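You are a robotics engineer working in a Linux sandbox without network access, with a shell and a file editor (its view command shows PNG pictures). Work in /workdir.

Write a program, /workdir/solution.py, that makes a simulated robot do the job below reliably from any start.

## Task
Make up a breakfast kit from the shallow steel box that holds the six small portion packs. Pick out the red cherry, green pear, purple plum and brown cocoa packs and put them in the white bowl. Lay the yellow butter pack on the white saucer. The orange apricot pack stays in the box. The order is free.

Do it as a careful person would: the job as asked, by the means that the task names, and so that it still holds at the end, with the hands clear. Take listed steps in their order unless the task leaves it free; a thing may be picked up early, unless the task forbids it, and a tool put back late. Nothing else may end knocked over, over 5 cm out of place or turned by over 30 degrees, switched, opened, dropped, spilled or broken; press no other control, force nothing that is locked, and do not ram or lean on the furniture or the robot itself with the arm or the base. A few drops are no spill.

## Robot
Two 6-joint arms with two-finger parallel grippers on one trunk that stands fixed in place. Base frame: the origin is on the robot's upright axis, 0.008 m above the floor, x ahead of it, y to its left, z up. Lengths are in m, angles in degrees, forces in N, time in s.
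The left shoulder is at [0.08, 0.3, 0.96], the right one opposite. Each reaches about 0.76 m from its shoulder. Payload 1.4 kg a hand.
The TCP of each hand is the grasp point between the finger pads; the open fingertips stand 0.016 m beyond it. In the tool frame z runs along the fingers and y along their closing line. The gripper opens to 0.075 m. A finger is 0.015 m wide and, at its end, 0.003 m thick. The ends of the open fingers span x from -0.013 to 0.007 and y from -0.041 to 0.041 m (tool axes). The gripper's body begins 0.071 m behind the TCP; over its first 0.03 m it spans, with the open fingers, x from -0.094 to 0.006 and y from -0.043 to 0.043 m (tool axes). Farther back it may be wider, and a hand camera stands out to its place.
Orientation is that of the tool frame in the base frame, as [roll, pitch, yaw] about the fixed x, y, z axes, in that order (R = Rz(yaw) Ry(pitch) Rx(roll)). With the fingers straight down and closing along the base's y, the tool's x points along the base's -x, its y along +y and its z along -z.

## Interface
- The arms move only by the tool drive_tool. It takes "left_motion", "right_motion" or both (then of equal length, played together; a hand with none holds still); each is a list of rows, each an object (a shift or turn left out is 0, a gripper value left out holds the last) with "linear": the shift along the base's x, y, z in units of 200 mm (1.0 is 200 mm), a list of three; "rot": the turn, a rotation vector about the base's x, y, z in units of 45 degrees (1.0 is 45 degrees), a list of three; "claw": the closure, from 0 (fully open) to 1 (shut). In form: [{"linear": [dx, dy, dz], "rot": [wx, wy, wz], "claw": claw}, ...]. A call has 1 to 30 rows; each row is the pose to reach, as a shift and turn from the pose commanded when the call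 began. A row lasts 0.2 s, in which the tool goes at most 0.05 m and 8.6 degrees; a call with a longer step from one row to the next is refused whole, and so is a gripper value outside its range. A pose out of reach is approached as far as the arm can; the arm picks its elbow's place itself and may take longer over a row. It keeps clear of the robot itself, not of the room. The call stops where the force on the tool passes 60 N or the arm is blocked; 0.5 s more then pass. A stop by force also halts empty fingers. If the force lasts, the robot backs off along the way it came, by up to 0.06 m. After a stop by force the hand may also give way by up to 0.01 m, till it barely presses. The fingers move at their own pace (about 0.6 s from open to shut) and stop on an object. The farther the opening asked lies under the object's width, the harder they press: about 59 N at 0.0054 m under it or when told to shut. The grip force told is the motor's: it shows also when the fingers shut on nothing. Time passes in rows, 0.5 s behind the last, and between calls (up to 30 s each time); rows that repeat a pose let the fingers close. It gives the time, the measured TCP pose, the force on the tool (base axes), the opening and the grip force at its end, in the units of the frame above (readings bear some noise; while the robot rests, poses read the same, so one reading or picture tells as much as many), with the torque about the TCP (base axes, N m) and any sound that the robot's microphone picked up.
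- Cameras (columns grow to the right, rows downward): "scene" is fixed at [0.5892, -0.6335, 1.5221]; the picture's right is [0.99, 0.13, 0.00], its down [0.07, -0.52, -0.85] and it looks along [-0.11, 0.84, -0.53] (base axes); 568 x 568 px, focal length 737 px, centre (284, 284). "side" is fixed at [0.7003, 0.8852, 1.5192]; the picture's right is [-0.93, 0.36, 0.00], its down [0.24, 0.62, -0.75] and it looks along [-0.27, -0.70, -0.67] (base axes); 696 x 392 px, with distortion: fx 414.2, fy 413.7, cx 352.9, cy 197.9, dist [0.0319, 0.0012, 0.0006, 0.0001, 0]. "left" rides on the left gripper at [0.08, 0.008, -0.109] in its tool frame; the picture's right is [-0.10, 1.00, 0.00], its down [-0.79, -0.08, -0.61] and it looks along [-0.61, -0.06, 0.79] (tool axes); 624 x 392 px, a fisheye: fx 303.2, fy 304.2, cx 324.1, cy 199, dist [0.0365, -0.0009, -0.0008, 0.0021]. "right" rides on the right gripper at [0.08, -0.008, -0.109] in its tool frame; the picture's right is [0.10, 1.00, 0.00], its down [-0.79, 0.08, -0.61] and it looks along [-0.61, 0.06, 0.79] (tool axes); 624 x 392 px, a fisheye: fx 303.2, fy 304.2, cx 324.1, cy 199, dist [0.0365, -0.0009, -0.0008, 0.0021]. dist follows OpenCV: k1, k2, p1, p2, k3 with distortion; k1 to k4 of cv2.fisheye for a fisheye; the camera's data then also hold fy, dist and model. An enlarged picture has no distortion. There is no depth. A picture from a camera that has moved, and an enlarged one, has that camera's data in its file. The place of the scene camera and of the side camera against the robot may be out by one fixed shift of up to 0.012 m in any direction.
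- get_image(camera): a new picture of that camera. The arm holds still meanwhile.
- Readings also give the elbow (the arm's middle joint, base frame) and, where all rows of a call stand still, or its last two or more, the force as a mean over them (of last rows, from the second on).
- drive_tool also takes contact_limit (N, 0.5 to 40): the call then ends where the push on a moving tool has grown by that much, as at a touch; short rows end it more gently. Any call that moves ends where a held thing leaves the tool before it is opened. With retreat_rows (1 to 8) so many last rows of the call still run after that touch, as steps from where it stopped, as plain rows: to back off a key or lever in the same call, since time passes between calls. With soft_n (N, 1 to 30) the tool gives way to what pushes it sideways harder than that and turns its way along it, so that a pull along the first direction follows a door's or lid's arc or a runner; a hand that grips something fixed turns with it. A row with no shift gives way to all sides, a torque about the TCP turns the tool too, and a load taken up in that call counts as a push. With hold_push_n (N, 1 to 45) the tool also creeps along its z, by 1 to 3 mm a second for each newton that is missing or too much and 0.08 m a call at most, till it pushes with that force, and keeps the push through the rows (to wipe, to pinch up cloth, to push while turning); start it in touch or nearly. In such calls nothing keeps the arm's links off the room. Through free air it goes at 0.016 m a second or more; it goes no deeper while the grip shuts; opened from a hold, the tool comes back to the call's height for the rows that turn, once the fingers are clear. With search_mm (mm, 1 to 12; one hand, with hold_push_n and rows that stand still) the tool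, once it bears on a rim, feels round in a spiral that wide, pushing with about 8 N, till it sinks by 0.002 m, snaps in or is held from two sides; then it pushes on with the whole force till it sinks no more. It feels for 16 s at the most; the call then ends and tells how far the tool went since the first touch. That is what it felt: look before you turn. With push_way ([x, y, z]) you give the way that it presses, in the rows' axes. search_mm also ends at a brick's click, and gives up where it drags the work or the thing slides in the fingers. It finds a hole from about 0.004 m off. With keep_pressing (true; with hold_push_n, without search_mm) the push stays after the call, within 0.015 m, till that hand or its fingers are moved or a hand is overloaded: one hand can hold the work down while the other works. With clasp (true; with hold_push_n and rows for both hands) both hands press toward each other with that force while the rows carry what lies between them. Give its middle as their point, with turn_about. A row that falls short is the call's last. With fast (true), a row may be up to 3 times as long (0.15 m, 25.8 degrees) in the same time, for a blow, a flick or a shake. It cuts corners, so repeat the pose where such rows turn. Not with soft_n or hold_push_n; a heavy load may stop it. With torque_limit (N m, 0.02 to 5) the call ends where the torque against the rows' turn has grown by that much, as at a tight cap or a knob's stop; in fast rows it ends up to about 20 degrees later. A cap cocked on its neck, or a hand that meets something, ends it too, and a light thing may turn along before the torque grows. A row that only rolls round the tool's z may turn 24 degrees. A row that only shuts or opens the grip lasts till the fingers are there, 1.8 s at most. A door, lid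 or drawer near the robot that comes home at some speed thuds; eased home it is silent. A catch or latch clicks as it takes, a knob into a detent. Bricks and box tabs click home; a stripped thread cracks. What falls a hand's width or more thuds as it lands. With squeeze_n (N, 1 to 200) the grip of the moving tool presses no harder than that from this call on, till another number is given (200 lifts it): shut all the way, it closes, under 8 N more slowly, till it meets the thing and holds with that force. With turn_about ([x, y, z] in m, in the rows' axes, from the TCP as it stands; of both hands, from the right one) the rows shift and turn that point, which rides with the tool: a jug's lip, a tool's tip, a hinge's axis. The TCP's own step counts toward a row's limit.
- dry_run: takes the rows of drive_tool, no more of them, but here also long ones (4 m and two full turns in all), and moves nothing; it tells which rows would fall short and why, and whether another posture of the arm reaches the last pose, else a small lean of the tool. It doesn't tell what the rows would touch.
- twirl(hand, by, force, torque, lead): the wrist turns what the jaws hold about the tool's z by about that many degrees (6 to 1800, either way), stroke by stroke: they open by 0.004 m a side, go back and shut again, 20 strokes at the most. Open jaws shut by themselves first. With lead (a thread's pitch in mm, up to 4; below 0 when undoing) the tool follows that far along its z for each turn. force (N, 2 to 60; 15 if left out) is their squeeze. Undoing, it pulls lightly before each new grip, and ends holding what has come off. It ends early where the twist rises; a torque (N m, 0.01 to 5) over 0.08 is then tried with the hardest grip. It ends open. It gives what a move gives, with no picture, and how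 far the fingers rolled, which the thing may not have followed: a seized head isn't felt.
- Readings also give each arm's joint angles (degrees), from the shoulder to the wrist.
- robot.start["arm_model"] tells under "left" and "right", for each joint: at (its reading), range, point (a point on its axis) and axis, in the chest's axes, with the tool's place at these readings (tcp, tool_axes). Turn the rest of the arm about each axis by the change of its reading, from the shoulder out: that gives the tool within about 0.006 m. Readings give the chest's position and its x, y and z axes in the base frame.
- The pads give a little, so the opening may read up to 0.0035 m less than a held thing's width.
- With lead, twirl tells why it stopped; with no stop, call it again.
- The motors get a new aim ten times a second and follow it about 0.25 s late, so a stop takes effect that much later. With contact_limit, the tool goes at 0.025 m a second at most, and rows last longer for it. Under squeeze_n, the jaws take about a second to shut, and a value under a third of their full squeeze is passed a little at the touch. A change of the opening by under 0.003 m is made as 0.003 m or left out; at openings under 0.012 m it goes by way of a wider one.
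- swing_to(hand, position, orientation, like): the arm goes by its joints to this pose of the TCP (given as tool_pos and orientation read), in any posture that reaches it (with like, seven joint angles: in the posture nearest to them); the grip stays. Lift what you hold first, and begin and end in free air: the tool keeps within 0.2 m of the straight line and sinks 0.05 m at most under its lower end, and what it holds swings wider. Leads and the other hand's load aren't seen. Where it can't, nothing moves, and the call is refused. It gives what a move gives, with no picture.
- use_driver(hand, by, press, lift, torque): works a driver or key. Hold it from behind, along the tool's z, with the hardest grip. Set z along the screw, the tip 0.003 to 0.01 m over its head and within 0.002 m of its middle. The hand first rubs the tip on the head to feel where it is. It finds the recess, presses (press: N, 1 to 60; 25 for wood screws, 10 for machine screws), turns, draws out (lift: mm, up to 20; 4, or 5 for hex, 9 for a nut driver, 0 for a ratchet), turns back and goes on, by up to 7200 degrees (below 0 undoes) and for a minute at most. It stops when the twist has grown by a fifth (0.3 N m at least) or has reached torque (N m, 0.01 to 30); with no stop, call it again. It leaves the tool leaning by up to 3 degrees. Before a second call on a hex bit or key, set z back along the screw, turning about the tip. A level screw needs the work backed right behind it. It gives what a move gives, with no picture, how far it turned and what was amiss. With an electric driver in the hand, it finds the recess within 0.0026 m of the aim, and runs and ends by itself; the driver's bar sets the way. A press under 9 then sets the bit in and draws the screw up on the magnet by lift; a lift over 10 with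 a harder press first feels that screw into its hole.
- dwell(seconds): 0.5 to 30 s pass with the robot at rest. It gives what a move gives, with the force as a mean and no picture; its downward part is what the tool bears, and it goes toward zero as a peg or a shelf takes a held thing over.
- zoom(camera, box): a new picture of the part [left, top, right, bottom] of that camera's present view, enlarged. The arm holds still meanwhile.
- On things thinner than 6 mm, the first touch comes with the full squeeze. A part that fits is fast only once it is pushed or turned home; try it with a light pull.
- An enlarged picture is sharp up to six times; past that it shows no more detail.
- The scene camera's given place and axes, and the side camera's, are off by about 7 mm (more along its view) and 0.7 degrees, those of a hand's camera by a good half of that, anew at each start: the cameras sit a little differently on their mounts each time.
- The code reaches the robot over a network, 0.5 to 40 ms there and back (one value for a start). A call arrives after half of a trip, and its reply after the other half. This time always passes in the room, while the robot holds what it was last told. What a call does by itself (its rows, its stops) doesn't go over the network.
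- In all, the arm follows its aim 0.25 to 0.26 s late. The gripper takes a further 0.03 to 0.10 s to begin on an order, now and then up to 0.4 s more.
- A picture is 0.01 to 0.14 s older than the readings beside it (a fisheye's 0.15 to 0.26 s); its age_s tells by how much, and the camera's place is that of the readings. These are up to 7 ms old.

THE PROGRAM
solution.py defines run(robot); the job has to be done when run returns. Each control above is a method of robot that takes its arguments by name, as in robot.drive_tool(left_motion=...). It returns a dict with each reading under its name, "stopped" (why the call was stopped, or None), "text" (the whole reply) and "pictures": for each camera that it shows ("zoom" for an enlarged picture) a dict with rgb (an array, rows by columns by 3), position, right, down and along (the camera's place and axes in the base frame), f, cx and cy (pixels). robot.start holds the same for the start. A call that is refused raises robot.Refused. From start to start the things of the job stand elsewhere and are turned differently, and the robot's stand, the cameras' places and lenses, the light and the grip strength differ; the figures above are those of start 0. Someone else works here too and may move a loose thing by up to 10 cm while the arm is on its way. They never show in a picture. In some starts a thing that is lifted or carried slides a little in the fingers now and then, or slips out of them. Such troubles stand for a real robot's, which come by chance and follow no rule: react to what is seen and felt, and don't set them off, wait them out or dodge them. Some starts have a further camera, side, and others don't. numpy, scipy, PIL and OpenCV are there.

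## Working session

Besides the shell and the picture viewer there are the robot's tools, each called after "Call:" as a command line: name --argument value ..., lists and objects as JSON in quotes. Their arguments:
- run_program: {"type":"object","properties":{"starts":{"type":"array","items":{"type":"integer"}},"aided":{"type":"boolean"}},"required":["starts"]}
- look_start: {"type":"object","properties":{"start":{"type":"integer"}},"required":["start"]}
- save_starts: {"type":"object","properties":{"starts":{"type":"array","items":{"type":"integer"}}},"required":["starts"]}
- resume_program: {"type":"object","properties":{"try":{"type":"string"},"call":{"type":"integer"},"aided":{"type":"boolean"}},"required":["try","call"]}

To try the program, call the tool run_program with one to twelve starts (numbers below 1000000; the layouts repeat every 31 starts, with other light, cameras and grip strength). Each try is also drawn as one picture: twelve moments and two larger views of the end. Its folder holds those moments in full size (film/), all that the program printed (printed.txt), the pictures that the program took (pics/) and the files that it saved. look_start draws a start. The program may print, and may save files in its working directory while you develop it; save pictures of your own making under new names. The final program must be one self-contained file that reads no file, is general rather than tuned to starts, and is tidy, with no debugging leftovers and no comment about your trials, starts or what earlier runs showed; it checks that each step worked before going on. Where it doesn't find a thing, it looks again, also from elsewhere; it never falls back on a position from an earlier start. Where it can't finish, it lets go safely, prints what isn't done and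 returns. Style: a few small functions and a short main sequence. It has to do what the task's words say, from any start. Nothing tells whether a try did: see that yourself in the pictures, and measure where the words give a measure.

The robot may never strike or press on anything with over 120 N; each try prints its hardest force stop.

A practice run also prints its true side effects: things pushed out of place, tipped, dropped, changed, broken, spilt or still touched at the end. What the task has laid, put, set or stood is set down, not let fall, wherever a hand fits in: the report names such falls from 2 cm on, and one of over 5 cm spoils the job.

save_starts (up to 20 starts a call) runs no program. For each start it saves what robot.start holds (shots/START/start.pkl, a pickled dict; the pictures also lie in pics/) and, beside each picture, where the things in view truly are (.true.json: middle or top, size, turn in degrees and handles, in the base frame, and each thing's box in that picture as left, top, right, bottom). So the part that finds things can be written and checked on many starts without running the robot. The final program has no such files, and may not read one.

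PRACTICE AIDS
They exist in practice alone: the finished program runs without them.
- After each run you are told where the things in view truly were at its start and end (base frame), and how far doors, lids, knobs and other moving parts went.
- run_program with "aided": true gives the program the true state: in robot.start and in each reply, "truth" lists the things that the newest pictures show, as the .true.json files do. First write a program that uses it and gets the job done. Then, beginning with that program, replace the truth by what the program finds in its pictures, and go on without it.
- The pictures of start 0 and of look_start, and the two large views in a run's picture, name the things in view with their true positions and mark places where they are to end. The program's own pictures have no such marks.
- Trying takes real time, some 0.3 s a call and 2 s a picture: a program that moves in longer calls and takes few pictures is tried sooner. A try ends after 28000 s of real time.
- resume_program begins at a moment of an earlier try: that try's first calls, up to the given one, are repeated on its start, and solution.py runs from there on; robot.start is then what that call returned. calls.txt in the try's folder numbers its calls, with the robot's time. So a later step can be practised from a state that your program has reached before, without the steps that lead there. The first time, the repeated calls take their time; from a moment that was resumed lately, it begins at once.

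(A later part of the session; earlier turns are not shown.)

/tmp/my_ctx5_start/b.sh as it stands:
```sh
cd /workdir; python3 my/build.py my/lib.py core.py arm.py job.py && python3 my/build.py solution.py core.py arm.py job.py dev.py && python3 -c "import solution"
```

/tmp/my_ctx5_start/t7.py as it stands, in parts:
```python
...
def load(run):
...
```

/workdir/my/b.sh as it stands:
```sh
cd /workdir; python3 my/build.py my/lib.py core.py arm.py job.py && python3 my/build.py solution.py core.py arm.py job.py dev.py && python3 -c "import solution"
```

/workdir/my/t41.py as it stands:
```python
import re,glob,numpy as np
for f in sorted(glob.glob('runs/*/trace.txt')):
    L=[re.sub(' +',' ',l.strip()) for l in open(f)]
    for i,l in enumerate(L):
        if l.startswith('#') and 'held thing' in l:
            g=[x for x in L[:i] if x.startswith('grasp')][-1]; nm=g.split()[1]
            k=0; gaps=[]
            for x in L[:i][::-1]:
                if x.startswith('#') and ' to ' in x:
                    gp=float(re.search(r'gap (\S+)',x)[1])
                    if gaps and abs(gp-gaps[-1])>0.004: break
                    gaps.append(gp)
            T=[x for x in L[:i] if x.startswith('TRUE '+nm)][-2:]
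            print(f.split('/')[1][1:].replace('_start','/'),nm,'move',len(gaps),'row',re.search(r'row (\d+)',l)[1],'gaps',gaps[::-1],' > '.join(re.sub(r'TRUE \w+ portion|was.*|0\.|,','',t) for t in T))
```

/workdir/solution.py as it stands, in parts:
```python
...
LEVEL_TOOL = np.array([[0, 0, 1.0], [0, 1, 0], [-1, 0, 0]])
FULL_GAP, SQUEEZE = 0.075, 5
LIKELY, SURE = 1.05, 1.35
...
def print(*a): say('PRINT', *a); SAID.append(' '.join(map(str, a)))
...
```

```bash
cd /workdir && python3 my/t41.py | tail -7; sed -i 's/FULL_GAP, SQUEEZE = 0.075, 5/FULL_GAP, SQUEEZE = 0.075, 15/' solution.py; python3 - <<'E'
import pickle
for run in ('021_start25','021_start21'):
    R=pickle.load(open(f'/workdir/runs/{run}/raw.pkl','rb'))
    for i,(n,kw,r) in enumerate(R):
        if r.get('stopped'): print(run,[(x[2]['left_grip_width'],x[2]['left_gripper_force']) for x in R[i-2:i+1]], [l for l in r['text'].split('\n') if 'sound' in l or 'hear' in l or 'thud' in l])
    print([(r['left_grip_width'],r['left_gripper_force']) for n,kw,r in R if 0.03<r['left_grip_width']<0.036][:16])
E
```

```text
20/25 pear move 2 row 5 gaps [0.0328, 0.0328]  [566 291 91] -165 0  >  [559 285 89] -162 0 
20/25 pear move 2 row 5 gaps [0.0328, 0.0328]  [562 286 911] -162 0  >  [554 298 89] -178 0 
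20/25 pear move 2 row 5 gaps [0.0328, 0.0328]  [554 3 912] -178 0  >  [536 347 86] 173 180 
21/21 cherry move 2 row 6 gaps [0.0328, 0.0328]  [578 283 888] 179 0  >  [576 281 869] 180 0 
21/21 cherry move 2 row 6 gaps [0.0328, 0.0328]  [576 282 892] 179 1  >  [578 284 869] -180 0 
21/25 plum move 1 row 4 gaps [0.0328]  [575 091 864] 179 0 
21/25 cocoa move 2 row 6 gaps [0.0331, 0.0328]  [65 173 872] -179 0  >  [644 177 864] -177 0 
021_start25 [(0.0558, 0.0), (0.0328, 5.0), (0.0105, 0.1)] []
021_start25 [(0.0331, 4.0), (0.0328, 3.2), (0.0, 27.5)] []
[(0.0328, 4.8), (0.0328, 5.0), (0.0328, 4.5), (0.0328, 4.6), (0.0328, 4.9), (0.0328, 4.7), (0.0328, 4.5), (0.0328, 4.7), (0.0328, 4.4), (0.0328, 4.7), (0.0328, 4.1), (0.0328, 4.0), (0.0328, 5.0), (0.0324, 8.4), (0.0324, 8.1), (0.0324, 8.1)]
021_start21 [(0.0328, 4.1), (0.0328, 4.9), (0.0, 12.0)] []
021_start21 [(0.0328, 6.9), (0.0328, 6.9), (0.0183, 0.0)] []
[(0.0328, 4.1), (0.0328, 4.9), (0.0328, 6.9), (0.0328, 6.9), (0.0328, 4.4), (0.0328, 4.0), (0.0328, 3.9), (0.0328, 3.5), (0.0328, 3.8), (0.0328, 4.2), (0.0325, 5.0), (0.0325, 5.4), (0.0325, 4.8), (0.0325, 5.1), (0.0325, 5.2), (0.0325, 5.2)]
```

Call:
run_program --starts '[25,21]' --aided true

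```text
start 25: the program ran to its end; ended at 184 s after 117 calls; force stops 0; side effects: none; picture: runs/022_start25/film.png
truly, at the start (base frame, m): cherry portion middle [0.572, 0.247, 0.864], turned -179.0 degrees; cereal bowl middle [0.536, 0.418, 0.882], turned -77.0 degrees; pear portion middle [0.573, 0.167, 0.864], turned -179.0 degrees; plum portion middle [0.574, 0.087, 0.864], turned -179.0 degrees; cocoa portion middle [0.648, 0.168, 0.864], turned -179.0 degrees; butter portion middle [0.647, 0.258, 0.864], turned -179.0 degrees; saucer middle [0.623, -0.061, 0.862], turned 96.0 degrees; probe thermometer middle [0.569, -0.39, 0.864], turned -89.0 degrees; probe thermometer switch middle [0.545, -0.498, 0.862], turned to -0.0 degrees (shut 0.0, open 44.0); fruit pan middle [0.613, 0.168, 0.868], turned -89.0 degrees; salad counter top drawer middle [0.605, -0.392, 0.67], slid to 0.0725 (shut 0.0, open 0.46); ice maker switch middle [0.715, -0.251, 0.933], turned to -0.0 degrees (shut 0.0, open 44.0); side plate middle [0.596, -0.293, 0.621], turned -80.0 degrees; apricot portion middle [0.65, 0.078, 0.864], turned -179.0 degrees; egg middle [0.568, 0.595, 0.876], turned -175.0 degrees; egg middle [0.629, 0.586, 0.877], turned -180.0 degrees
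truly, at the end (base frame, m): cherry portion middle [0.534, 0.436, 0.874], turned -167.0 degrees; cereal bowl middle [0.536, 0.418, 0.882], turned -77.0 degrees; pear portion middle [0.539, 0.401, 0.874], turned -167.0 degrees; plum portion middle [0.525, 0.436, 0.888], turned -168.0 degrees; cocoa portion middle [0.55, 0.396, 0.888], turned -138.0 degrees; butter portion middle [0.616, -0.055, 0.869], turned 146.0 degrees; saucer middle [0.623, -0.061, 0.862], turned 96.0 degrees; probe thermometer middle [0.569, -0.39, 0.864], turned -89.0 degrees; probe thermometer switch middle [0.545, -0.498, 0.862], turned to -0.0 degrees (shut 0.0, open 44.0); fruit pan middle [0.613, 0.168, 0.868], turned -89.0 degrees; salad counter top drawer middle [0.605, -0.392, 0.67], slid to 0.0725 (shut 0.0, open 0.46); ice maker switch middle [0.715, -0.251, 0.933], turned to -0.0 degrees (shut 0.0, open 44.0); side plate middle [0.596, -0.293, 0.621], turned -80.0 degrees; apricot portion middle [0.65, 0.078, 0.864], turned -179.0 degrees; egg middle [0.568, 0.595, 0.876], turned -175.0 degrees; side plate middle [0.597, -0.491, 0.621], turned -85.0 degrees
truly, parts that move: probe thermometer switch turns from 0 (shut) to 44 (open) degrees: -0 at the start, -0 to -0 on the way, -0 at the end; salad counter top drawer slides from 0 (shut) to 460 (open) mm: 72.5 at the start, 72.5 to 72.5 on the way, 72.5 at the end; ice maker switch turns from 0 (shut) to 44 (open) degrees: -0 at the start, -0 to -0 on the way, -0 at the end; plate warmer door turns from 0 (shut) to 100 (open) degrees: 0 at the start, 0 to 0 on the way, 0 at the end; plate warmer dial turns from 0 (shut) to 180 (open) degrees: 0 at the start, 0 to 0 on the way, 0 at the end
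 1 ['done']

start 21: the program ran to its end; ended at 178 s after 116 calls; force stops 0; side effects: none; picture: runs/022_start21/film.png
truly, at the start (base frame, m): cherry portion middle [0.577, 0.282, 0.869], turned 179.0 degrees; cereal bowl middle [0.579, 0.442, 0.887], turned -72.0 degrees; pear portion middle [0.575, 0.202, 0.869], turned 179.0 degrees; plum portion middle [0.573, 0.122, 0.869], turned 179.0 degrees; cocoa portion middle [0.65, 0.2, 0.869], turned 179.0 degrees; butter portion middle [0.652, 0.29, 0.869], turned 179.0 degrees; saucer middle [0.55, -0.032, 0.867], turned -169.0 degrees; probe thermometer middle [0.548, -0.355, 0.869], turned -91.0 degrees; probe thermometer switch middle [0.519, -0.462, 0.866], turned to -0.0 degrees (shut 0.0, open 44.0); fruit pan middle [0.615, 0.201, 0.873], turned -91.0 degrees; apricot portion middle [0.647, 0.11, 0.869], turned 179.0 degrees; ice maker switch middle [0.699, -0.221, 0.938], turned to -0.0 degrees (shut 0.0, open 44.0); salad counter top drawer middle [0.657, -0.36, 0.675], slid to 0.0 (shut 0.0, open 0.46); egg middle [0.586, 0.63, 0.881], turned -177.0 degrees; blending pot middle [0.621, -0.629, 0.913], turned 179.0 degrees; egg middle [0.647, 0.618, 0.882], turned 178.0 degrees
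truly, at the end (base frame, m): cherry portion middle [0.575, 0.458, 0.879], turned -164.0 degrees; cereal bowl middle [0.579, 0.442, 0.887], turned -72.0 degrees; pear portion middle [0.582, 0.424, 0.879], turned -165.0 degrees; plum portion middle [0.579, 0.464, 0.894], turned -163.0 degrees; cocoa portion middle [0.597, 0.428, 0.894], turned -174.0 degrees; butter portion middle [0.547, -0.03, 0.874], turned 148.0 degrees; saucer middle [0.552, -0.034, 0.867], turned -168.0 degrees; probe thermometer middle [0.548, -0.355, 0.869], turned -91.0 degrees; probe thermometer switch middle [0.519, -0.462, 0.866], turned to -0.0 degrees (shut 0.0, open 44.0); fruit pan middle [0.615, 0.201, 0.873], turned -91.0 degrees; ice maker switch middle [0.699, -0.221, 0.938], turned to -0.0 degrees (shut 0.0, open 44.0); apricot portion middle [0.647, 0.11, 0.869], turned 179.0 degrees; salad counter top drawer middle [0.657, -0.36, 0.675], slid to 0.0 (shut 0.0, open 0.46); egg middle [0.586, 0.63, 0.881], turned -177.0 degrees; blending pot middle [0.621, -0.629, 0.913], turned 179.0 degrees; egg middle [0.647, 0.618, 0.882], turned 178.0 degrees
truly, parts that move: probe thermometer switch turns from 0 (shut) to 44 (open) degrees: -0 at the start, -0 to -0 on the way, -0 at the end; ice maker switch turns from 0 (shut) to 44 (open) degrees: -0 at the start, -0 to -0 on the way, -0 at the end; salad counter top drawer slides from 0 (shut) to 460 (open) mm: 0 at the start, 0 to 0 on the way, 0 at the end; plate warmer dial turns from 0 (shut) to 180 (open) degrees: 0 at the start, 0 to 0 on the way, 0 at the end; plate warmer door turns from 0 (shut) to 100 (open) degrees: 0 at the start, 0 to 0 on the way, 0 at the end
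 1 ['done']
```

```bash
cd /workdir && sh my/b.sh && sed -i 's/FULL_GAP, SQUEEZE = 0.075, 5/FULL_GAP, SQUEEZE = 0.075, 35/' solution.py; python3 - <<'E'
import pickle
for run in ('022_start25','022_start21'):
    R=pickle.load(open(f'/workdir/runs/{run}/raw.pkl','rb'))
    print([(r['left_grip_width'],r['left_gripper_force']) for n,kw,r in R if 0.03<r['left_grip_width']<0.036][::4])
E
```

```text
[(0.0324, 13.0), (0.0324, 12.6), (0.032, 14.5), (0.0324, 12.3), (0.0324, 12.1), (0.0324, 12.1), (0.0328, 16.4), (0.0328, 16.3)]
[(0.0325, 13.5), (0.0325, 13.3), (0.0321, 11.5), (0.0325, 14.4), (0.0325, 13.7), (0.0328, 9.7), (0.0321, 15.0), (0.0321, 14.3)]
```

Call:
run_program --starts '[1,41]' --aided true

```text
start 1: the program ran to its end; ended at 182 s after 119 calls; force stops 0; side effects: none; picture: runs/023_start1/film.png
truly, at the start (base frame, m): cherry portion middle [0.578, 0.24, 0.867], turned 176.0 degrees; cereal bowl middle [0.655, 0.403, 0.885], turned 75.0 degrees; pear portion middle [0.573, 0.16, 0.867], turned 176.0 degrees; plum portion middle [0.568, 0.08, 0.867], turned 176.0 degrees; cocoa portion middle [0.648, 0.156, 0.867], turned 176.0 degrees; butter portion middle [0.654, 0.245, 0.867], turned 176.0 degrees; saucer middle [0.574, -0.086, 0.866], turned 80.0 degrees; probe thermometer middle [0.526, -0.395, 0.867], turned -94.0 degrees; probe thermometer switch middle [0.493, -0.501, 0.865], turned to -0.0 degrees (shut 0.0, open 44.0); fruit pan middle [0.613, 0.158, 0.871], turned -94.0 degrees; ice maker switch middle [0.682, -0.267, 0.936], turned to -0.0 degrees (shut 0.0, open 44.0); salad counter top drawer middle [0.634, -0.405, 0.673], slid to 0.0 (shut 0.0, open 0.46); apricot portion middle [0.642, 0.066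, 0.867], turned 176.0 degrees; egg middle [0.601, 0.587, 0.879], turned -179.0 degrees; egg middle [0.661, 0.573, 0.88], turned 176.0 degrees; blending pot middle [0.588, -0.672, 0.911], turned 176.0 degrees
truly, at the end (base frame, m): cherry portion middle [0.656, 0.424, 0.877], turned -164.0 degrees; cereal bowl middle [0.658, 0.407, 0.885], turned 74.0 degrees; pear portion middle [0.663, 0.39, 0.877], turned -162.0 degrees; plum portion middle [0.642, 0.425, 0.892], turned -167.0 degrees; cocoa portion middle [0.672, 0.384, 0.892], turned -150.0 degrees; butter portion middle [0.57, -0.085, 0.872], turned 139.0 degrees; saucer middle [0.574, -0.086, 0.866], turned 80.0 degrees; probe thermometer middle [0.526, -0.395, 0.867], turned -94.0 degrees; probe thermometer switch middle [0.493, -0.501, 0.865], turned to -0.0 degrees (shut 0.0, open 44.0); fruit pan middle [0.617, 0.159, 0.871], turned -94.0 degrees; ice maker switch middle [0.682, -0.267, 0.936], turned to -0.0 degrees (shut 0.0, open 44.0); salad counter top drawer middle [0.634, -0.405, 0.673], slid to 0.0 (shut 0.0, open 0.46); apricot portion middle [0.646, 0.066, 0.867], turned 176.0 degrees; egg middle [0.601, 0.587, 0.879], turned -179.0 degrees; egg middle [0.661, 0.573, 0.88], turned 176.0 degrees; blending pot middle [0.588, -0.672, 0.911], turned 176.0 degrees
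truly, parts that move: probe thermometer switch turns from 0 (shut) to 44 (open) degrees: -0 at the start, -0 to -0 on the way, -0 at the end; ice maker switch turns from 0 (shut) to 44 (open) degrees: -0 at the start, -0 to -0 on the way, -0 at the end; salad counter top drawer slides from 0 (shut) to 460 (open) mm: 0 at the start, 0 to 0 on the way, 0 at the end; plate warmer door turns from 0 (shut) to 100 (open) degrees: 0 at the start, 0 to 0 on the way, 0 at the end; plate warmer dial turns from 0 (shut) to 180 (open) degrees: 0 at the start, 0 to 0 on the way, 0 at the end; ice maker lid turns from 0 (shut) to 100 (open) degrees: -0 at the start, -0 to -0 on the way, -0 at the end
 1 ['done']

start 41: the program ran to its end; ended at 190 s after 123 calls; force stops 0; side effects: none; picture: runs/023_start41/film.png
truly, at the start (base frame, m): cherry portion middle [0.534, 0.333, 0.864], turned -175.0 degrees; cereal bowl middle [0.609, 0.5, 0.882], turned 7.0 degrees; pear portion middle [0.541, 0.254, 0.864], turned -175.0 degrees; plum portion middle [0.548, 0.174, 0.864], turned -175.0 degrees; cocoa portion middle [0.616, 0.261, 0.864], turned -175.0 degrees; butter portion middle [0.607, 0.35, 0.864], turned -175.0 degrees; saucer middle [0.628, 0.027, 0.862], turned -77.0 degrees; probe thermometer middle [0.581, -0.303, 0.864], turned -85.0 degrees; egg middle [0.502, 0.68, 0.876], turned -170.0 degrees; egg middle [0.495, 0.754, 0.876], turned -170.0 degrees; egg pan middle [0.534, 0.743, 0.878], turned -85.0 degrees; ice maker switch middle [0.715, -0.152, 0.933], turned to -0.0 degrees (shut 0.0, open 44.0); egg middle [0.488, 0.829, 0.876], turned -170.0 degrees; egg middle [0.563, 0.675, 0.877], turned -175.0 degrees; salad counter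 top drawer middle [0.689, -0.295, 0.67], slid to 0.0 (shut 0.0, open 0.46); egg middle [0.556, 0.75, 0.877], turned -175.0 degrees
truly, at the end (base frame, m): cherry portion middle [0.608, 0.516, 0.874], turned -161.0 degrees; cereal bowl middle [0.61, 0.502, 0.882], turned 6.0 degrees; pear portion middle [0.621, 0.485, 0.881], turned -159.0 degrees; plum portion middle [0.595, 0.517, 0.889], turned -165.0 degrees; cocoa portion middle [0.616, 0.473, 0.893], turned -166.0 degrees; butter portion middle [0.623, 0.027, 0.869], turned 152.0 degrees; saucer middle [0.628, 0.027, 0.862], turned -77.0 degrees; probe thermometer middle [0.581, -0.303, 0.864], turned -85.0 degrees; ice maker switch middle [0.715, -0.152, 0.933], turned to -0.0 degrees (shut 0.0, open 44.0); egg middle [0.502, 0.68, 0.876], turned -170.0 degrees; salad counter top drawer middle [0.689, -0.295, 0.67], slid to 0.0 (shut 0.0, open 0.46); egg middle [0.495, 0.754, 0.876], turned -170.0 degrees; blending pot middle [0.686, -0.566, 0.908], turned -175.0 degrees; egg pan middle [0.534, 0.743, 0.878], turned -85.0 degrees; egg middle [0.563, 0.675, 0.877], turned -175.0 degrees; egg middle [0.488, 0.829, 0.876], turned -170.0 degrees
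truly, parts that move: ice maker switch turns from 0 (shut) to 44 (open) degrees: -0 at the start, -0 to -0 on the way, -0 at the end; salad counter top drawer slides from 0 (shut) to 460 (open) mm: 0 at the start, 0 to 0 on the way, 0 at the end; plate warmer door turns from 0 (shut) to 100 (open) degrees: 0 at the start, 0 to 0 on the way, 0 at the end; egg boiler switch turns from 0 (shut) to 44 (open) degrees: -0 at the start, -0 to -0 on the way, -0 at the end; plate warmer dial turns from 0 (shut) to 180 (open) degrees: 0 at the start, 0 to 0 on the way, 0 at the end; ice maker lid turns from 0 (shut) to 100 (open) degrees: -0 at the start, -0 to -0 on the way, -0 at the end; probe thermometer switch turns from 0 (shut) to 44 (open) degrees: -0 at the start, -0 to -0 on the way, -0 at the end
 1 ['done']
```

```bash
cd /workdir && cat my/final.sh && cat my/b.sh && wc -l my/core.py my/arm.py my/job.py my/dev.py && cat my/core.py
```

```text
cd /workdir
python3 my/build.py /tmp/full.py core.py arm.py job.py
python3 - <<'P'
import re
s=open('/tmp/full.py').read()
s=s.replace('def trace(*a): pass\n\n','')
s=''.join(l for l in s.splitlines(True) if not l.lstrip().startswith('trace('))
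assert 'trace' not in s
open('/workdir/solution.py','w').write(s)
print(len(s.splitlines()),'lines; longest',max(map(len,s.splitlines())))
P
python3 -c "import solution"
cd /workdir; python3 my/build.py my/lib.py core.py arm.py job.py && python3 my/build.py solution.py core.py arm.py job.py dev.py && python3 -c "import solution"
  407 my/core.py
  143 my/arm.py
  496 my/job.py
   64 my/dev.py
 1110 total
"""Breakfast kit: four portion packs go into the bowl, the butter pack onto the saucer.

The fixed cameras give a first map of packs, box and dishes. The hand camera measures each thing
again just before it is used, and the printed lids also show how the hand truly stands.
"""
import base64
import zlib
from contextlib import contextmanager
from operator import itemgetter

import cv2
import numpy as np
from scipy.ndimage import gaussian_filter1d
from scipy.signal import fftconvolve
from scipy.spatial.transform import Rotation

JOB = {"cherry": "bowl", "pear": "bowl", "plum": "bowl", "cocoa": "bowl", "butter": "saucer"}
INK = {"cherry": (0.74, 0.19, 0.25), "pear": (0.54, 0.67, 0.25), "plum": (0.40, 0.21, 0.44),
       "cocoa": (0.39, 0.26, 0.20), "butter": (0.84, 0.67, 0.16), "apricot": (0.97, 0.61, 0.15)}
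# The print on the six lids, one bit a pixel, in the order of INK.
PRINT = (
@PRINT@)
LID = dict(zip(INK, np.unpackbits(np.frombuffer(zlib.decompress(base64.b64decode(PRINT)), "u1"))
               .reshape(6, 72, 96).astype("f4")))

# Usual sizes in metres; the pictures give the actual ones.
PACK = np.array([0.0443, 0.0333, 0.0145])
BOX, BOX_RIM, BOX_FLOOR = np.array([0.265, 0.162, 0.030]), 0.0095, 0.004
DISH_RADIUS = {"bowl": 0.069, "saucer": 0.0655}
DISH_HEIGHT = {"bowl": 0.057, "saucer": 0.019}
DISH_FLAT = {"bowl": 0.5, "saucer": 0.6}
DISH_INSIDE = {"bowl": 0.85, "saucer": 0.7}
DISH_FLOOR = {"bowl": 0.014, "saucer": 0.009}

SHOULDER, SHOULDER_OFFSET = np.array([0.06, 0.3, 0.96]), 0.02
LINKS, FOREARM_BEND, LONGEST_SPAN = np.array([0.264, 0.2523, 0.074]), 13.76, 0.511
DEAD_BAND, TRUST_IN_READING = np.array([0.2, 0.8, 0.5, 0.35, 0.25, 0.3]), np.array([0.3, 0.3, 0.15])
WRIST_TO_TCP = np.array([0.0441, 0, 0.1663])
FINGERTIP, HAND_CAMERA = np.array([0.005, 0, 0.016]), np.array([0.08, 0, -0.109])
LEVEL_TOOL = np.array([[0, 0, 1.0], [0, 1, 0], [-1, 0, 0]])
FULL_GAP, SQUEEZE = 0.075, 5
LIKELY, SURE = 1.05, 1.35
AT_FINGERTIPS = [170, 0, 480, 250]
TRAVEL_HEIGHT, CLEARANCE = 0.085, 0.022
UP = np.array([0, 0, 1.0])


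class Setback(Exception):
    """A step didn't work out; the pack has to be looked for and taken anew."""


def trace(*a): pass

# ---------------------------------------------------------------- geometry

def rot(axes, *degrees):
    angles = np.stack(np.broadcast_arrays(*degrees), -1)
    turns = Rotation.from_euler(axes, angles.reshape(-1, len(axes)), degrees=True)
    return turns.as_matrix().reshape(angles.shape[:-1] + (3, 3))


def frame(R=np.eye(3), p=(0, 0, 0)):
    T = np.eye(4)
    T[:3, :3], T[:3, 3] = R, p
    return T


def apply(T, points):
    return points @ T[:3, :3].T + T[:3, 3]


def rotvec(R):
    return Rotation.from_matrix(R).as_rotvec(degrees=True)


def turn(vector):
    return Rotation.from_rotvec(vector, degrees=True).as_matrix()


def between(A, B, share):
    return frame(turn(share * rotvec(B[:3, :3] @ A[:3, :3].T)) @ A[:3, :3], A[:3, 3] + share * (B - A)[:3, 3])


def heading(vector):
    return np.degrees(np.arctan2(vector[..., 1], vector[..., 0]))


def slope_of(vector):
    """The angle from straight down."""
    return np.degrees(np.arctan2(np.hypot(*vector[:2]), -vector[2]))


def way(degrees):
    return rot("Z", degrees)[..., 0]


def levelled(T):
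    return frame(rot("Z", heading(T[:3, 0])), T[:3, 3])


def along_ray(eye, point, height):
    return eye + (point - eye) * (height - eye[2]) / (point[..., 2:] - eye[2])


def tool_axes(azimuth, tilt, lean=0):
    """Fingers tilted from straight down toward the azimuth, with the camera behind them."""
    return rot("ZXY", azimuth, lean, 90 - tilt) @ LEVEL_TOOL


def combinations(*ranges):
    return [a.ravel() for a in np.meshgrid(*ranges, indexing="ij")]


def block(size, counts=(3, 3, 2)):
    return np.stack(combinations(*[np.linspace(-s / 2, s / 2, n) for s, n in zip(size, counts)]), -1)


def spread(R, size):
    """How a block's bulk spreads in space: the same for all turns that look alike."""
    return R * (size / PACK[0]) ** 2 @ np.swapaxes(R, -1, -2)


def grid(columns, rows, step):
    x, y = np.meshgrid(np.arange(columns) - (columns - 1) / 2, (rows - 1) / 2 - np.arange(rows))
    return np.stack([x, y, 0 * x], -1) * step


def blur(image, sigma):
    return cv2.GaussianBlur(image, (0, 0), sigma)


def finger_thickness(from_tip):
    return np.interp(from_tip, [0, 0.027, 0.069], [0.003, 0.008, 0.026])


def hand_points(gap):
    """Points on fingers, body and camera, in the tool frame."""
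    near, far = np.r_[0:0.04:0.005, 0.04:0.08:0.008], np.r_[0:0.04:0.01]
    finger = FINGERTIP + [0, gap / 2, 0] + np.r_[
        np.c_[0 * near, finger_thickness(near), -near],
        np.c_[-0.011 - 0.85 * far, 0.003 + 0.1 * far, -far], [[0, 0, 0], [-0.011, 0, 0]]]
    body = block([0.11, 0.1, 0.04], (2, 5, 3)) + [-0.044, 0, -0.08]
    stick = np.linspace([0.015, 0, -0.11], [0.075, 0, -0.11], 7)
    camera = block([0.03, 0.044, 0.03], (3, 3, 3)) @ rot("Y", -37.7).T + [0.0885, 0, -0.12]
    return np.r_[finger, finger * [1, -1, 1], body, stick, camera]


# ---------------------------------------------------------------- pictures

class View:
    """A picture with the pose of its camera."""

    def __init__(self, picture, correction=np.eye(4)):
        self.lens = picture
        self.rgb = picture["rgb"].astype("f4")
        self.pale = self.rgb.min(2)
        axes = np.c_[picture["right"], picture["down"], picture["along"]]
        self.pose = correction @ frame(Rotation.from_matrix(axes).as_matrix(), picture["position"])

    @property
    def eye(self):
        return self.pose[:3, 3]

    def pixel(self, points):
        lens, d = self.lens, (points - self.eye) @ self.pose[:3, :3]
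        off_axis = np.hypot(d[..., 0], d[..., 1]) + 1e-9
        if lens.get("model") == "fisheye":
            r, terms = np.arctan2(off_axis, d[..., 2]), lens["dist"][::-1]
        else:
            r, terms = off_axis / np.maximum(d[..., 2], 1e-3), lens.get("dist", [0, 0])[1::-1]
        r = r * np.polyval([*terms, 1], r * r)
        focal = [lens["f"], lens.get("fy", lens["f"])]
        return d[..., :2] * (r / off_axis)[..., None] * focal + [lens["cx"], lens["cy"]]

    def sample(self, image, points):
        at = np.clip(self.pixel(points) - 0.5, -9999, 9999).astype("f4")
        return cv2.remap(image, at[..., 0], at[..., 1], cv2.INTER_LINEAR, borderMode=cv2.BORDER_REPLICATE)

    def shows(self, points):
        at = self.pixel(points)
        return ((at > 0) & (at < self.rgb.shape[1::-1])).all(-1)

    def box_around(self, centre, radius):
        at = self.pixel(centre + radius * way(np.arange(0, 360, 20)))
        return np.clip([at.min(0), at.max(0)], 0, self.rgb.shape[1::-1]).astype(int).ravel().tolist()


def fit_lid(view, name, lid, scale):
    """Fits a lid's print to the picture: gives how well it matches, the words that match best, and the pose."""
    step, guess = PACK[0] * scale / 96, lid
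    points, bits = grid(96, 72, step)[2:-2, 2:-2], LID[name][2:-2, 2:-2]
    prior = np.diag([0, 0, 10, 3, 3, 0, 0, 0, 0, 0])
    for sigma in np.repeat([5, 3, 2, 1.3], 3):
        seen, model = blur(view.sample(view.pale, apply(lid, points)), sigma), blur(bits, sigma)
        light = np.stack([model, 1 + 0 * model, model * points[..., 0], model * points[..., 1]], -1).reshape(-1, 4)
        weight = np.ones(model.size)
        for _ in range(2):
            shade = np.linalg.lstsq(light * weight[:, None], seen.ravel() * weight, rcond=None)[0]
            gain = max(shade[0], 5)
            miss = (seen.ravel() - light @ shade) / gain
            weight = 1 / np.hypot(1, miss / 0.15)
        down, right = np.gradient((seen / gain + model) / 2, step)
        ray = points - apply(np.linalg.inv(lid), view.eye)
        slope = np.stack([right, -down, (down * ray[..., 1] - right * ray[..., 0]) / ray[..., 2]], -1)
        effect = np.c_[slope.reshape(-1, 3), np.cross(points, slope).reshape(-1, 3), light] * weight[:, None]
        drift = np.linalg.inv(guess) @ lid
        drift = np.r_[drift[:3, 3], np.radians(rotvec(drift[:3, :3])), np.zeros(4)]
        change = np.linalg.lstsq(np.r_[effect, prior], -np.r_[miss * weight, prior @ drift], rcond=None)[0]
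        lid = lid @ frame(turn(np.degrees(change[3:6])), change[:3])
    match = {n: cv2.matchTemplate(seen[6:38, 4:-4], blur(LID[n], sigma)[8:40, 6:-6], cv2.TM_CCOEFF_NORMED).item()
             for n in LID}
    trace("lid", name, match[name], max(match, key=match.get), lid[:3, 3], rotvec(lid[:3, :3] @ guess[:3, :3].T))
    return match[name], sorted(LID, key=match.get, reverse=True), lid


def lid_guesses(view, plane, reach, scale):
    """Matches, names and rough poses of what looks most like lids in that plane, near its origin."""
    step = PACK[0] * scale / 32
    size = int(2 * reach / step) + 40
    points = apply(plane, grid(size, size, step))
    top = blur(view.sample(view.pale, points) * view.shows(points), 0.8)
    grain = np.random.default_rng(0).normal(0, 3, top.shape).astype("f4")
    prints = {n: blur(cv2.resize(LID[n], (33, 25), interpolation=cv2.INTER_AREA), 0.8)[1:-1, 1:-1] for n in LID}
    matches = {}
    for yaw in range(0, 360, 10):
        warp = cv2.getRotationMatrix2D(((size - 1) / 2,) * 2, -yaw, 1)
        turned = cv2.warpAffine(top, warp, top.shape) + grain
        for name, small in prints.items():
            match = np.pad(cv2.matchTemplate(turned, small, cv2.TM_CCOEFF_NORMED), [(11, 11), (15, 15)])
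            matches[name, yaw] = cv2.warpAffine(match, warp, top.shape, flags=cv2.WARP_INVERSE_MAP)
    for match, at in peaks(np.max(list(matches.values()), 0), points, 12, 0.018):
        name, yaw = max(matches, key=lambda key: matches[key][at])
        if match > 0.45:
            yield match, name, frame(plane[:3, :3] @ rot("Z", yaw), points[at])


def find_lids(view, guesses, scale):
    found = {}
    for _, name, guess in sorted(guesses, key=itemgetter(0), reverse=True)[:18]:
        if all(np.linalg.norm(guess[:3, 3] - lid[:3, 3]) > 0.012 for lid in found.values()):
            match, words, lid = fit_lid(view, name, guess, scale)
            if match > 0.4 and (words[0] != name or match < 0.85):
                match, words, lid = max((fit_lid(view, n, lid, scale) for n in words[:2]), key=itemgetter(0))
            if match > 0.8:
                found.setdefault(words[0], lid)
    return found


def ink_map(view, name):
    """How much each pixel has the pack's colour, from 0 to 1."""
    colour = (blur(view.rgb, 0.8) + 4) / (np.median(view.rgb, (0, 1)) + 4)
    tint = colour / colour.sum(-1, keepdims=True) - 1 / 3
    inks = {n: np.divide(ink, sum(ink)) - 1 / 3 for n, ink in INK.items()}
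    strength = {n: tint @ ink / np.linalg.norm(ink) for n, ink in inks.items()}
    off_hue = np.arccos((strength[name] / (np.linalg.norm(tint, axis=-1) + 1e-6)).clip(-1, 1))
    share = (4 * strength[name] / np.linalg.norm(inks[name]) - 1.3).clip(0, 1) * np.exp(-(off_hue / 0.4) ** 4)
    return (share * (strength[name] >= np.max(list(strength.values()), 0))).astype("f4")


def colour_spots(view, name, centre, reach, count):
    """Middles of pack-sized patches of the pack's colour."""
    points = centre + grid(int(reach / 0.0015), int(reach / 0.0015), 0.003)
    ink = view.sample(ink_map(view, name), points) * view.shows(points)
    ink *= np.linalg.norm(points - centre, axis=-1) < reach
    return [points[at] for match, at in peaks(blur(ink, 4) - blur(ink, 10), points, count, 0.04) if match > 0.03]


def face_match(view, ink, pale, name, p, half):
    """How well a block's three faces in view, given by their half axes, show the pack's colour or print."""
    faces = np.concatenate([np.roll(block([1.5, 1.5, 0], (4, 4, 1)) + UP, i + 1, 1) for i in range(3)])
    match = view.sample(ink, p[:, None] + faces @ half).reshape(-1, 3, 16).mean(2)
    lid = half * np.c_[np.sign(np.linalg.det(half)), np.ones((len(p), 2))][..., None]
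    seen = view.sample(pale, p[:, None] + (grid(12, 9, 2 / np.array([12, 9, 1])).reshape(-1, 3) + UP) @ lid)
    bits = cv2.resize(blur(LID[name], 2), (12, 9), interpolation=cv2.INTER_AREA).ravel()
    bits = (np.c_[bits, bits[::-1]] - bits.mean()) / bits.std() / len(bits)
    match[:, 2] = np.maximum(match[:, 2], 1.8 * ((seen @ bits).max(1) / (seen.std(1) + 3)) ** 3)
    area = np.abs(np.cross(np.roll(half, 1, 1), np.roll(half, 2, 1)) @ (p - view.eye)[..., None])[..., 0]
    return np.average(match, 1, area)


def edge_match(view, ink, image, p, half, width):
    """How sharply a block's nine edges in view show, less the pack's colour that lies outside them."""
    edges = np.concatenate([np.roll([(t, *side) for side in [(1, 1), (1, -1), (-1, 1)]
                                     for t in np.linspace(-0.75, 0.75, 5)], i, 1) for i in range(3)])
    out = np.repeat(np.cross((p - view.eye)[:, None], half), 15, 1)
    length, at, outer = np.linalg.norm(out, axis=2), edges @ half, edges.min(1) == -1
    out *= (width / length * np.sign((out * at).sum(2)))[..., None]
    at += p[:, None]
    step = np.linalg.norm(view.sample(image, at + out) - view.sample(image, at - out), axis=2)
    spill = np.average(view.sample(ink, at + out * (1 + 0.002 / width)), 1, length * outer)
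    return np.average(np.tanh(step / 0.4), 1, length ** 0.5 * np.where(outer, 1, 0.4)) - 0.4 * spill


def body_guesses(view, spot, floors, size, hunch, count=18000):
    """Turns and middles of a block seen near the spot: on any face, leaning, or turned as the hunch has it."""
    rng = np.random.default_rng(0)
    R = rot("Z", rng.uniform(0, 180, count)) @ rng.choice(rot("XY", [0, 90, 0], [0, 0, 90]), count)
    R = turn(rng.normal(0, 20, (count, 3)) * rng.integers(0, 2, (count, 1))) @ R
    R[::20] = hunch
    height = rng.choice(floors, count) + np.abs(R[:, 2]) @ size / 2
    return R, along_ray(view.eye, spot + rng.normal(0, 0.007, (count, 3)), height[:, None])


def fit_body(view, name, spot, floors, size, hunch):
    """Fits a block to a pack that has tumbled, by ever finer nudges of the best guesses: (match, pose)."""
    R, p = body_guesses(view, spot, floors, size, hunch)
    rng, pixels = np.random.default_rng(0), view.lens["f"] / np.linalg.norm(p[0] - view.eye)
    ink, pale, brood = ink_map(view, name), blur(view.pale, 0.001 * pixels), 1
    for width, keep in np.geomspace([0.003, 300], [0.0006, 6], 16):
        image, axes = np.log(blur(view.rgb, 0.5 * width * pixels) + 10), np.swapaxes(R, 1, 2)
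        half = axes * np.sign(axes @ (view.eye - p)[..., None]) * (size[:, None] - 0.001) / 2
        foot, lean = p[:, 2] - np.abs(R[:, 2]) @ size / 2, np.arccos(np.abs(R[:, 2]).max(1).clip(0, 1))
        match = (edge_match(view, ink, image, p, half, width) + 0.7 * face_match(view, ink, pale, name, p, half)
                 - 10 * np.abs(foot - floors[:, None]).min(0) - 0.2 * lean.clip(0, 0.3)
                 + 0.15 * np.exp(-50 * ((spread(R, size) - spread(hunch, size)) ** 2).sum((1, 2))))
        best = match.reshape(-1, brood).argmax(1) + np.arange(0, len(p), brood)
        best, brood = best[np.argsort(-match[best])[:int(keep)]], 30
        fit = match[best[0]], frame(R[best[0]], p[best[0]])
        spin, shift = rng.normal(0, width, (2, brood, 3)) * np.linspace(0, 1.2, brood)[:, None]
        R, p = (turn(3500 * spin) @ R[best, None]).reshape(-1, 3, 3), (p[best, None] + shift).reshape(-1, 3)
    trace("body", name, *fit)
    return fit


def peaks(response, points, count, apart):
    response = response.copy()
    for _ in range(count):
        best = np.unravel_index(response.argmax(), response.shape)
        yield response[best], best
        response[np.linalg.norm(points - points[best], axis=-1) < apart] = -np.inf


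def fit_box(view, centre, yaw):
    """How sharply the rim's edges show at that yaw, and the pose at which the rim has its true size."""
    grey, axes = np.log(view.rgb.mean(2) + 10), rot("Z", yaw).T
    scales, shifts = np.arange(0.94, 1.06, 0.002), np.arange(-0.035, 0.035, 0.0004)
    scores, across = [], np.arange(-0.18, 0.18, 0.0004)
    for i in (0, 1):
        along = np.linspace(-1, 1, 60)[:, None] * axes[1 - i] * (BOX[1 - i] / 2 - 0.025)
        profiles = view.sample(grey, centre + across[:, None, None] * axes[i] + along).reshape(-1, 4, 15).mean(2)
        sharp = gaussian_filter1d(np.abs(profiles - gaussian_filter1d(profiles, 3, axis=0)), 1.5, axis=0)
        lines = np.outer([1, -1], BOX[i] / 2 - np.array([0, 0.5, 1]) * BOX_RIM).ravel() / scales[:, None, None]
        scores.append(np.interp(shifts[:, None] + lines, across, (sharp / (sharp + 0.03)).mean(1)) @ np.tile([1, -1, 1], 2))
    total = np.max(scores, 2).sum(0) / 8
    best = total.argmax()
    middle = centre + shifts[np.argmax(scores, 2)[:, best]] @ axes[:2]
    return total[best], frame(axes.T, view.eye + (middle - view.eye) * scales[best])


def find_circles(view, centre, reach, radii, count):
    """Middles of the clearest circles with one of the radii."""
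    size = int(2 * (reach + max(radii)) / 0.003)
    points, ring = centre + grid(size, size, 0.003), np.exp(2j * np.pi * np.arange(150) / 150)
    down, right = np.gradient(blur(np.log(view.sample(view.rgb, points) + 10), 0.9), axis=(0, 1))
    edges = ((right - 1j * down) ** 2).sum(-1)
    edges, responses = edges / (np.abs(edges) + 0.001) * view.shows(points), []
    for radius in radii:
        kernel = np.zeros((61, 61), complex)
        np.add.at(kernel, tuple(30 + np.rint(np.array([ring.imag, -ring.real]) * radius / 0.003).astype(int)), ring ** -2)
        responses.append(fftconvolve(edges, kernel / len(ring), "same").real)
    return [points[at] for match, at in peaks(np.max(responses, 0), points, count, 0.03) if match > 0.2]


def fit_rim(view, centre, radius):
    """Fits the coloured line on a white dish's rim: (centre, radius, the line's warmth) or None."""
    angle = np.arange(0, 360, 3.0)
    out, a = way(angle), np.radians(angle)
    terms = np.c_[np.cos(a), np.sin(a), 1 + 0 * a, np.cos(2 * a), np.sin(2 * a)]
    shape, pale = np.array([0, 0, radius, 0, 0]), np.log(view.pale + 10)
    for width in (0.014, 0.009, 0.005, 0.003):
        radii = (terms @ shape)[:, None] + np.arange(-width, width, 0.0004)
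        ring = centre + out[:, None] * radii[..., None]
        drop = view.sample(pale, ring - 0.001 * out[:, None]) - view.sample(pale, ring + 0.001 * out[:, None])
        first = (drop / np.maximum(drop.max(1, keepdims=True), 0.15)).clip(0, 0.5) - np.linspace(0, 0.1, drop.shape[1])
        at = np.arange(len(a)), first.argmax(1)
        edge, clear = radii[at], (drop[at] > 0.07) & view.shows(ring[at])
        for spread in (0.004, 0.002, 0.001, 0.001):
            weight = clear / (1 + ((terms @ shape - edge) / max(spread, width / 5)) ** 2)
            shape = np.linalg.lstsq(np.r_[terms * weight[:, None], np.diag([0, 0, 0.2, 1, 1])],
                                    np.r_[edge * weight, 0, 0, 0.2 * radius, 0, 0], rcond=None)[0]
    good = clear & (np.abs(terms @ shape - edge) < 0.0015)
    if good.mean() < 0.35:
        return None
    line, inside = (view.sample(view.rgb, (centre + out * (edge + d)[:, None])[None, good])[0] + 5
                    for d in (0.0013, -0.003))
    warmth = np.sum(np.log(line / inside) @ [1, 0, -1]) / len(angle)
    trace("rim", centre + [*shape[:2], 0], shape[2:] * 1000, good.mean(), warmth, np.median(inside, 0))
    return centre + [*shape[:2], 0], shape[2], warmth


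def mount_error(view, tool, gap):
    """How clearly the dark fingertips show, and the camera's shift that puts them where they are."""
    corners = FINGERTIP + [[0, 0.0078, -0.027], [0, 0.003, 0], [0, 0, 0], [-0.011, 0, 0], [-0.031, 0, -0.024]]
    edges = [(a + (b - a) * t, b - a) for a, b, n in zip(corners, corners[1:], (12, 3, 5, 8))
             for t in np.linspace(0.1, 0.9, n)]
    points, along = np.swapaxes(edges, 0, 1)
    points = points + [0, gap / 2, 0]
    points, along = apply(tool, np.r_[points, points * [1, -1, 1]]), np.r_[along, along * [-1, 1, -1]] @ tool[:3, :3].T
    out = np.cross(points - view.eye, along)
    out *= 0.0006 / np.linalg.norm(out, axis=1, keepdims=True)
    image, best = np.log(blur(view.rgb.mean(2), 1) + 10), np.zeros(3)
    for size, counts in (([0.02, 0.02, 0.036], (21, 21, 37)), ([0.0025, 0.0025, 0.004], (11, 11, 17))):
        shifts = best + block(size, counts) @ view.pose[:3, :3].T
        at = points - shifts[:, None]
        contrast = np.tanh((view.sample(image, at + out) - view.sample(image, at - out)) / 0.25).mean(1)
        best = shifts[contrast.argmax()]
    return contrast.max(), best @ tool[:3, :3]
```

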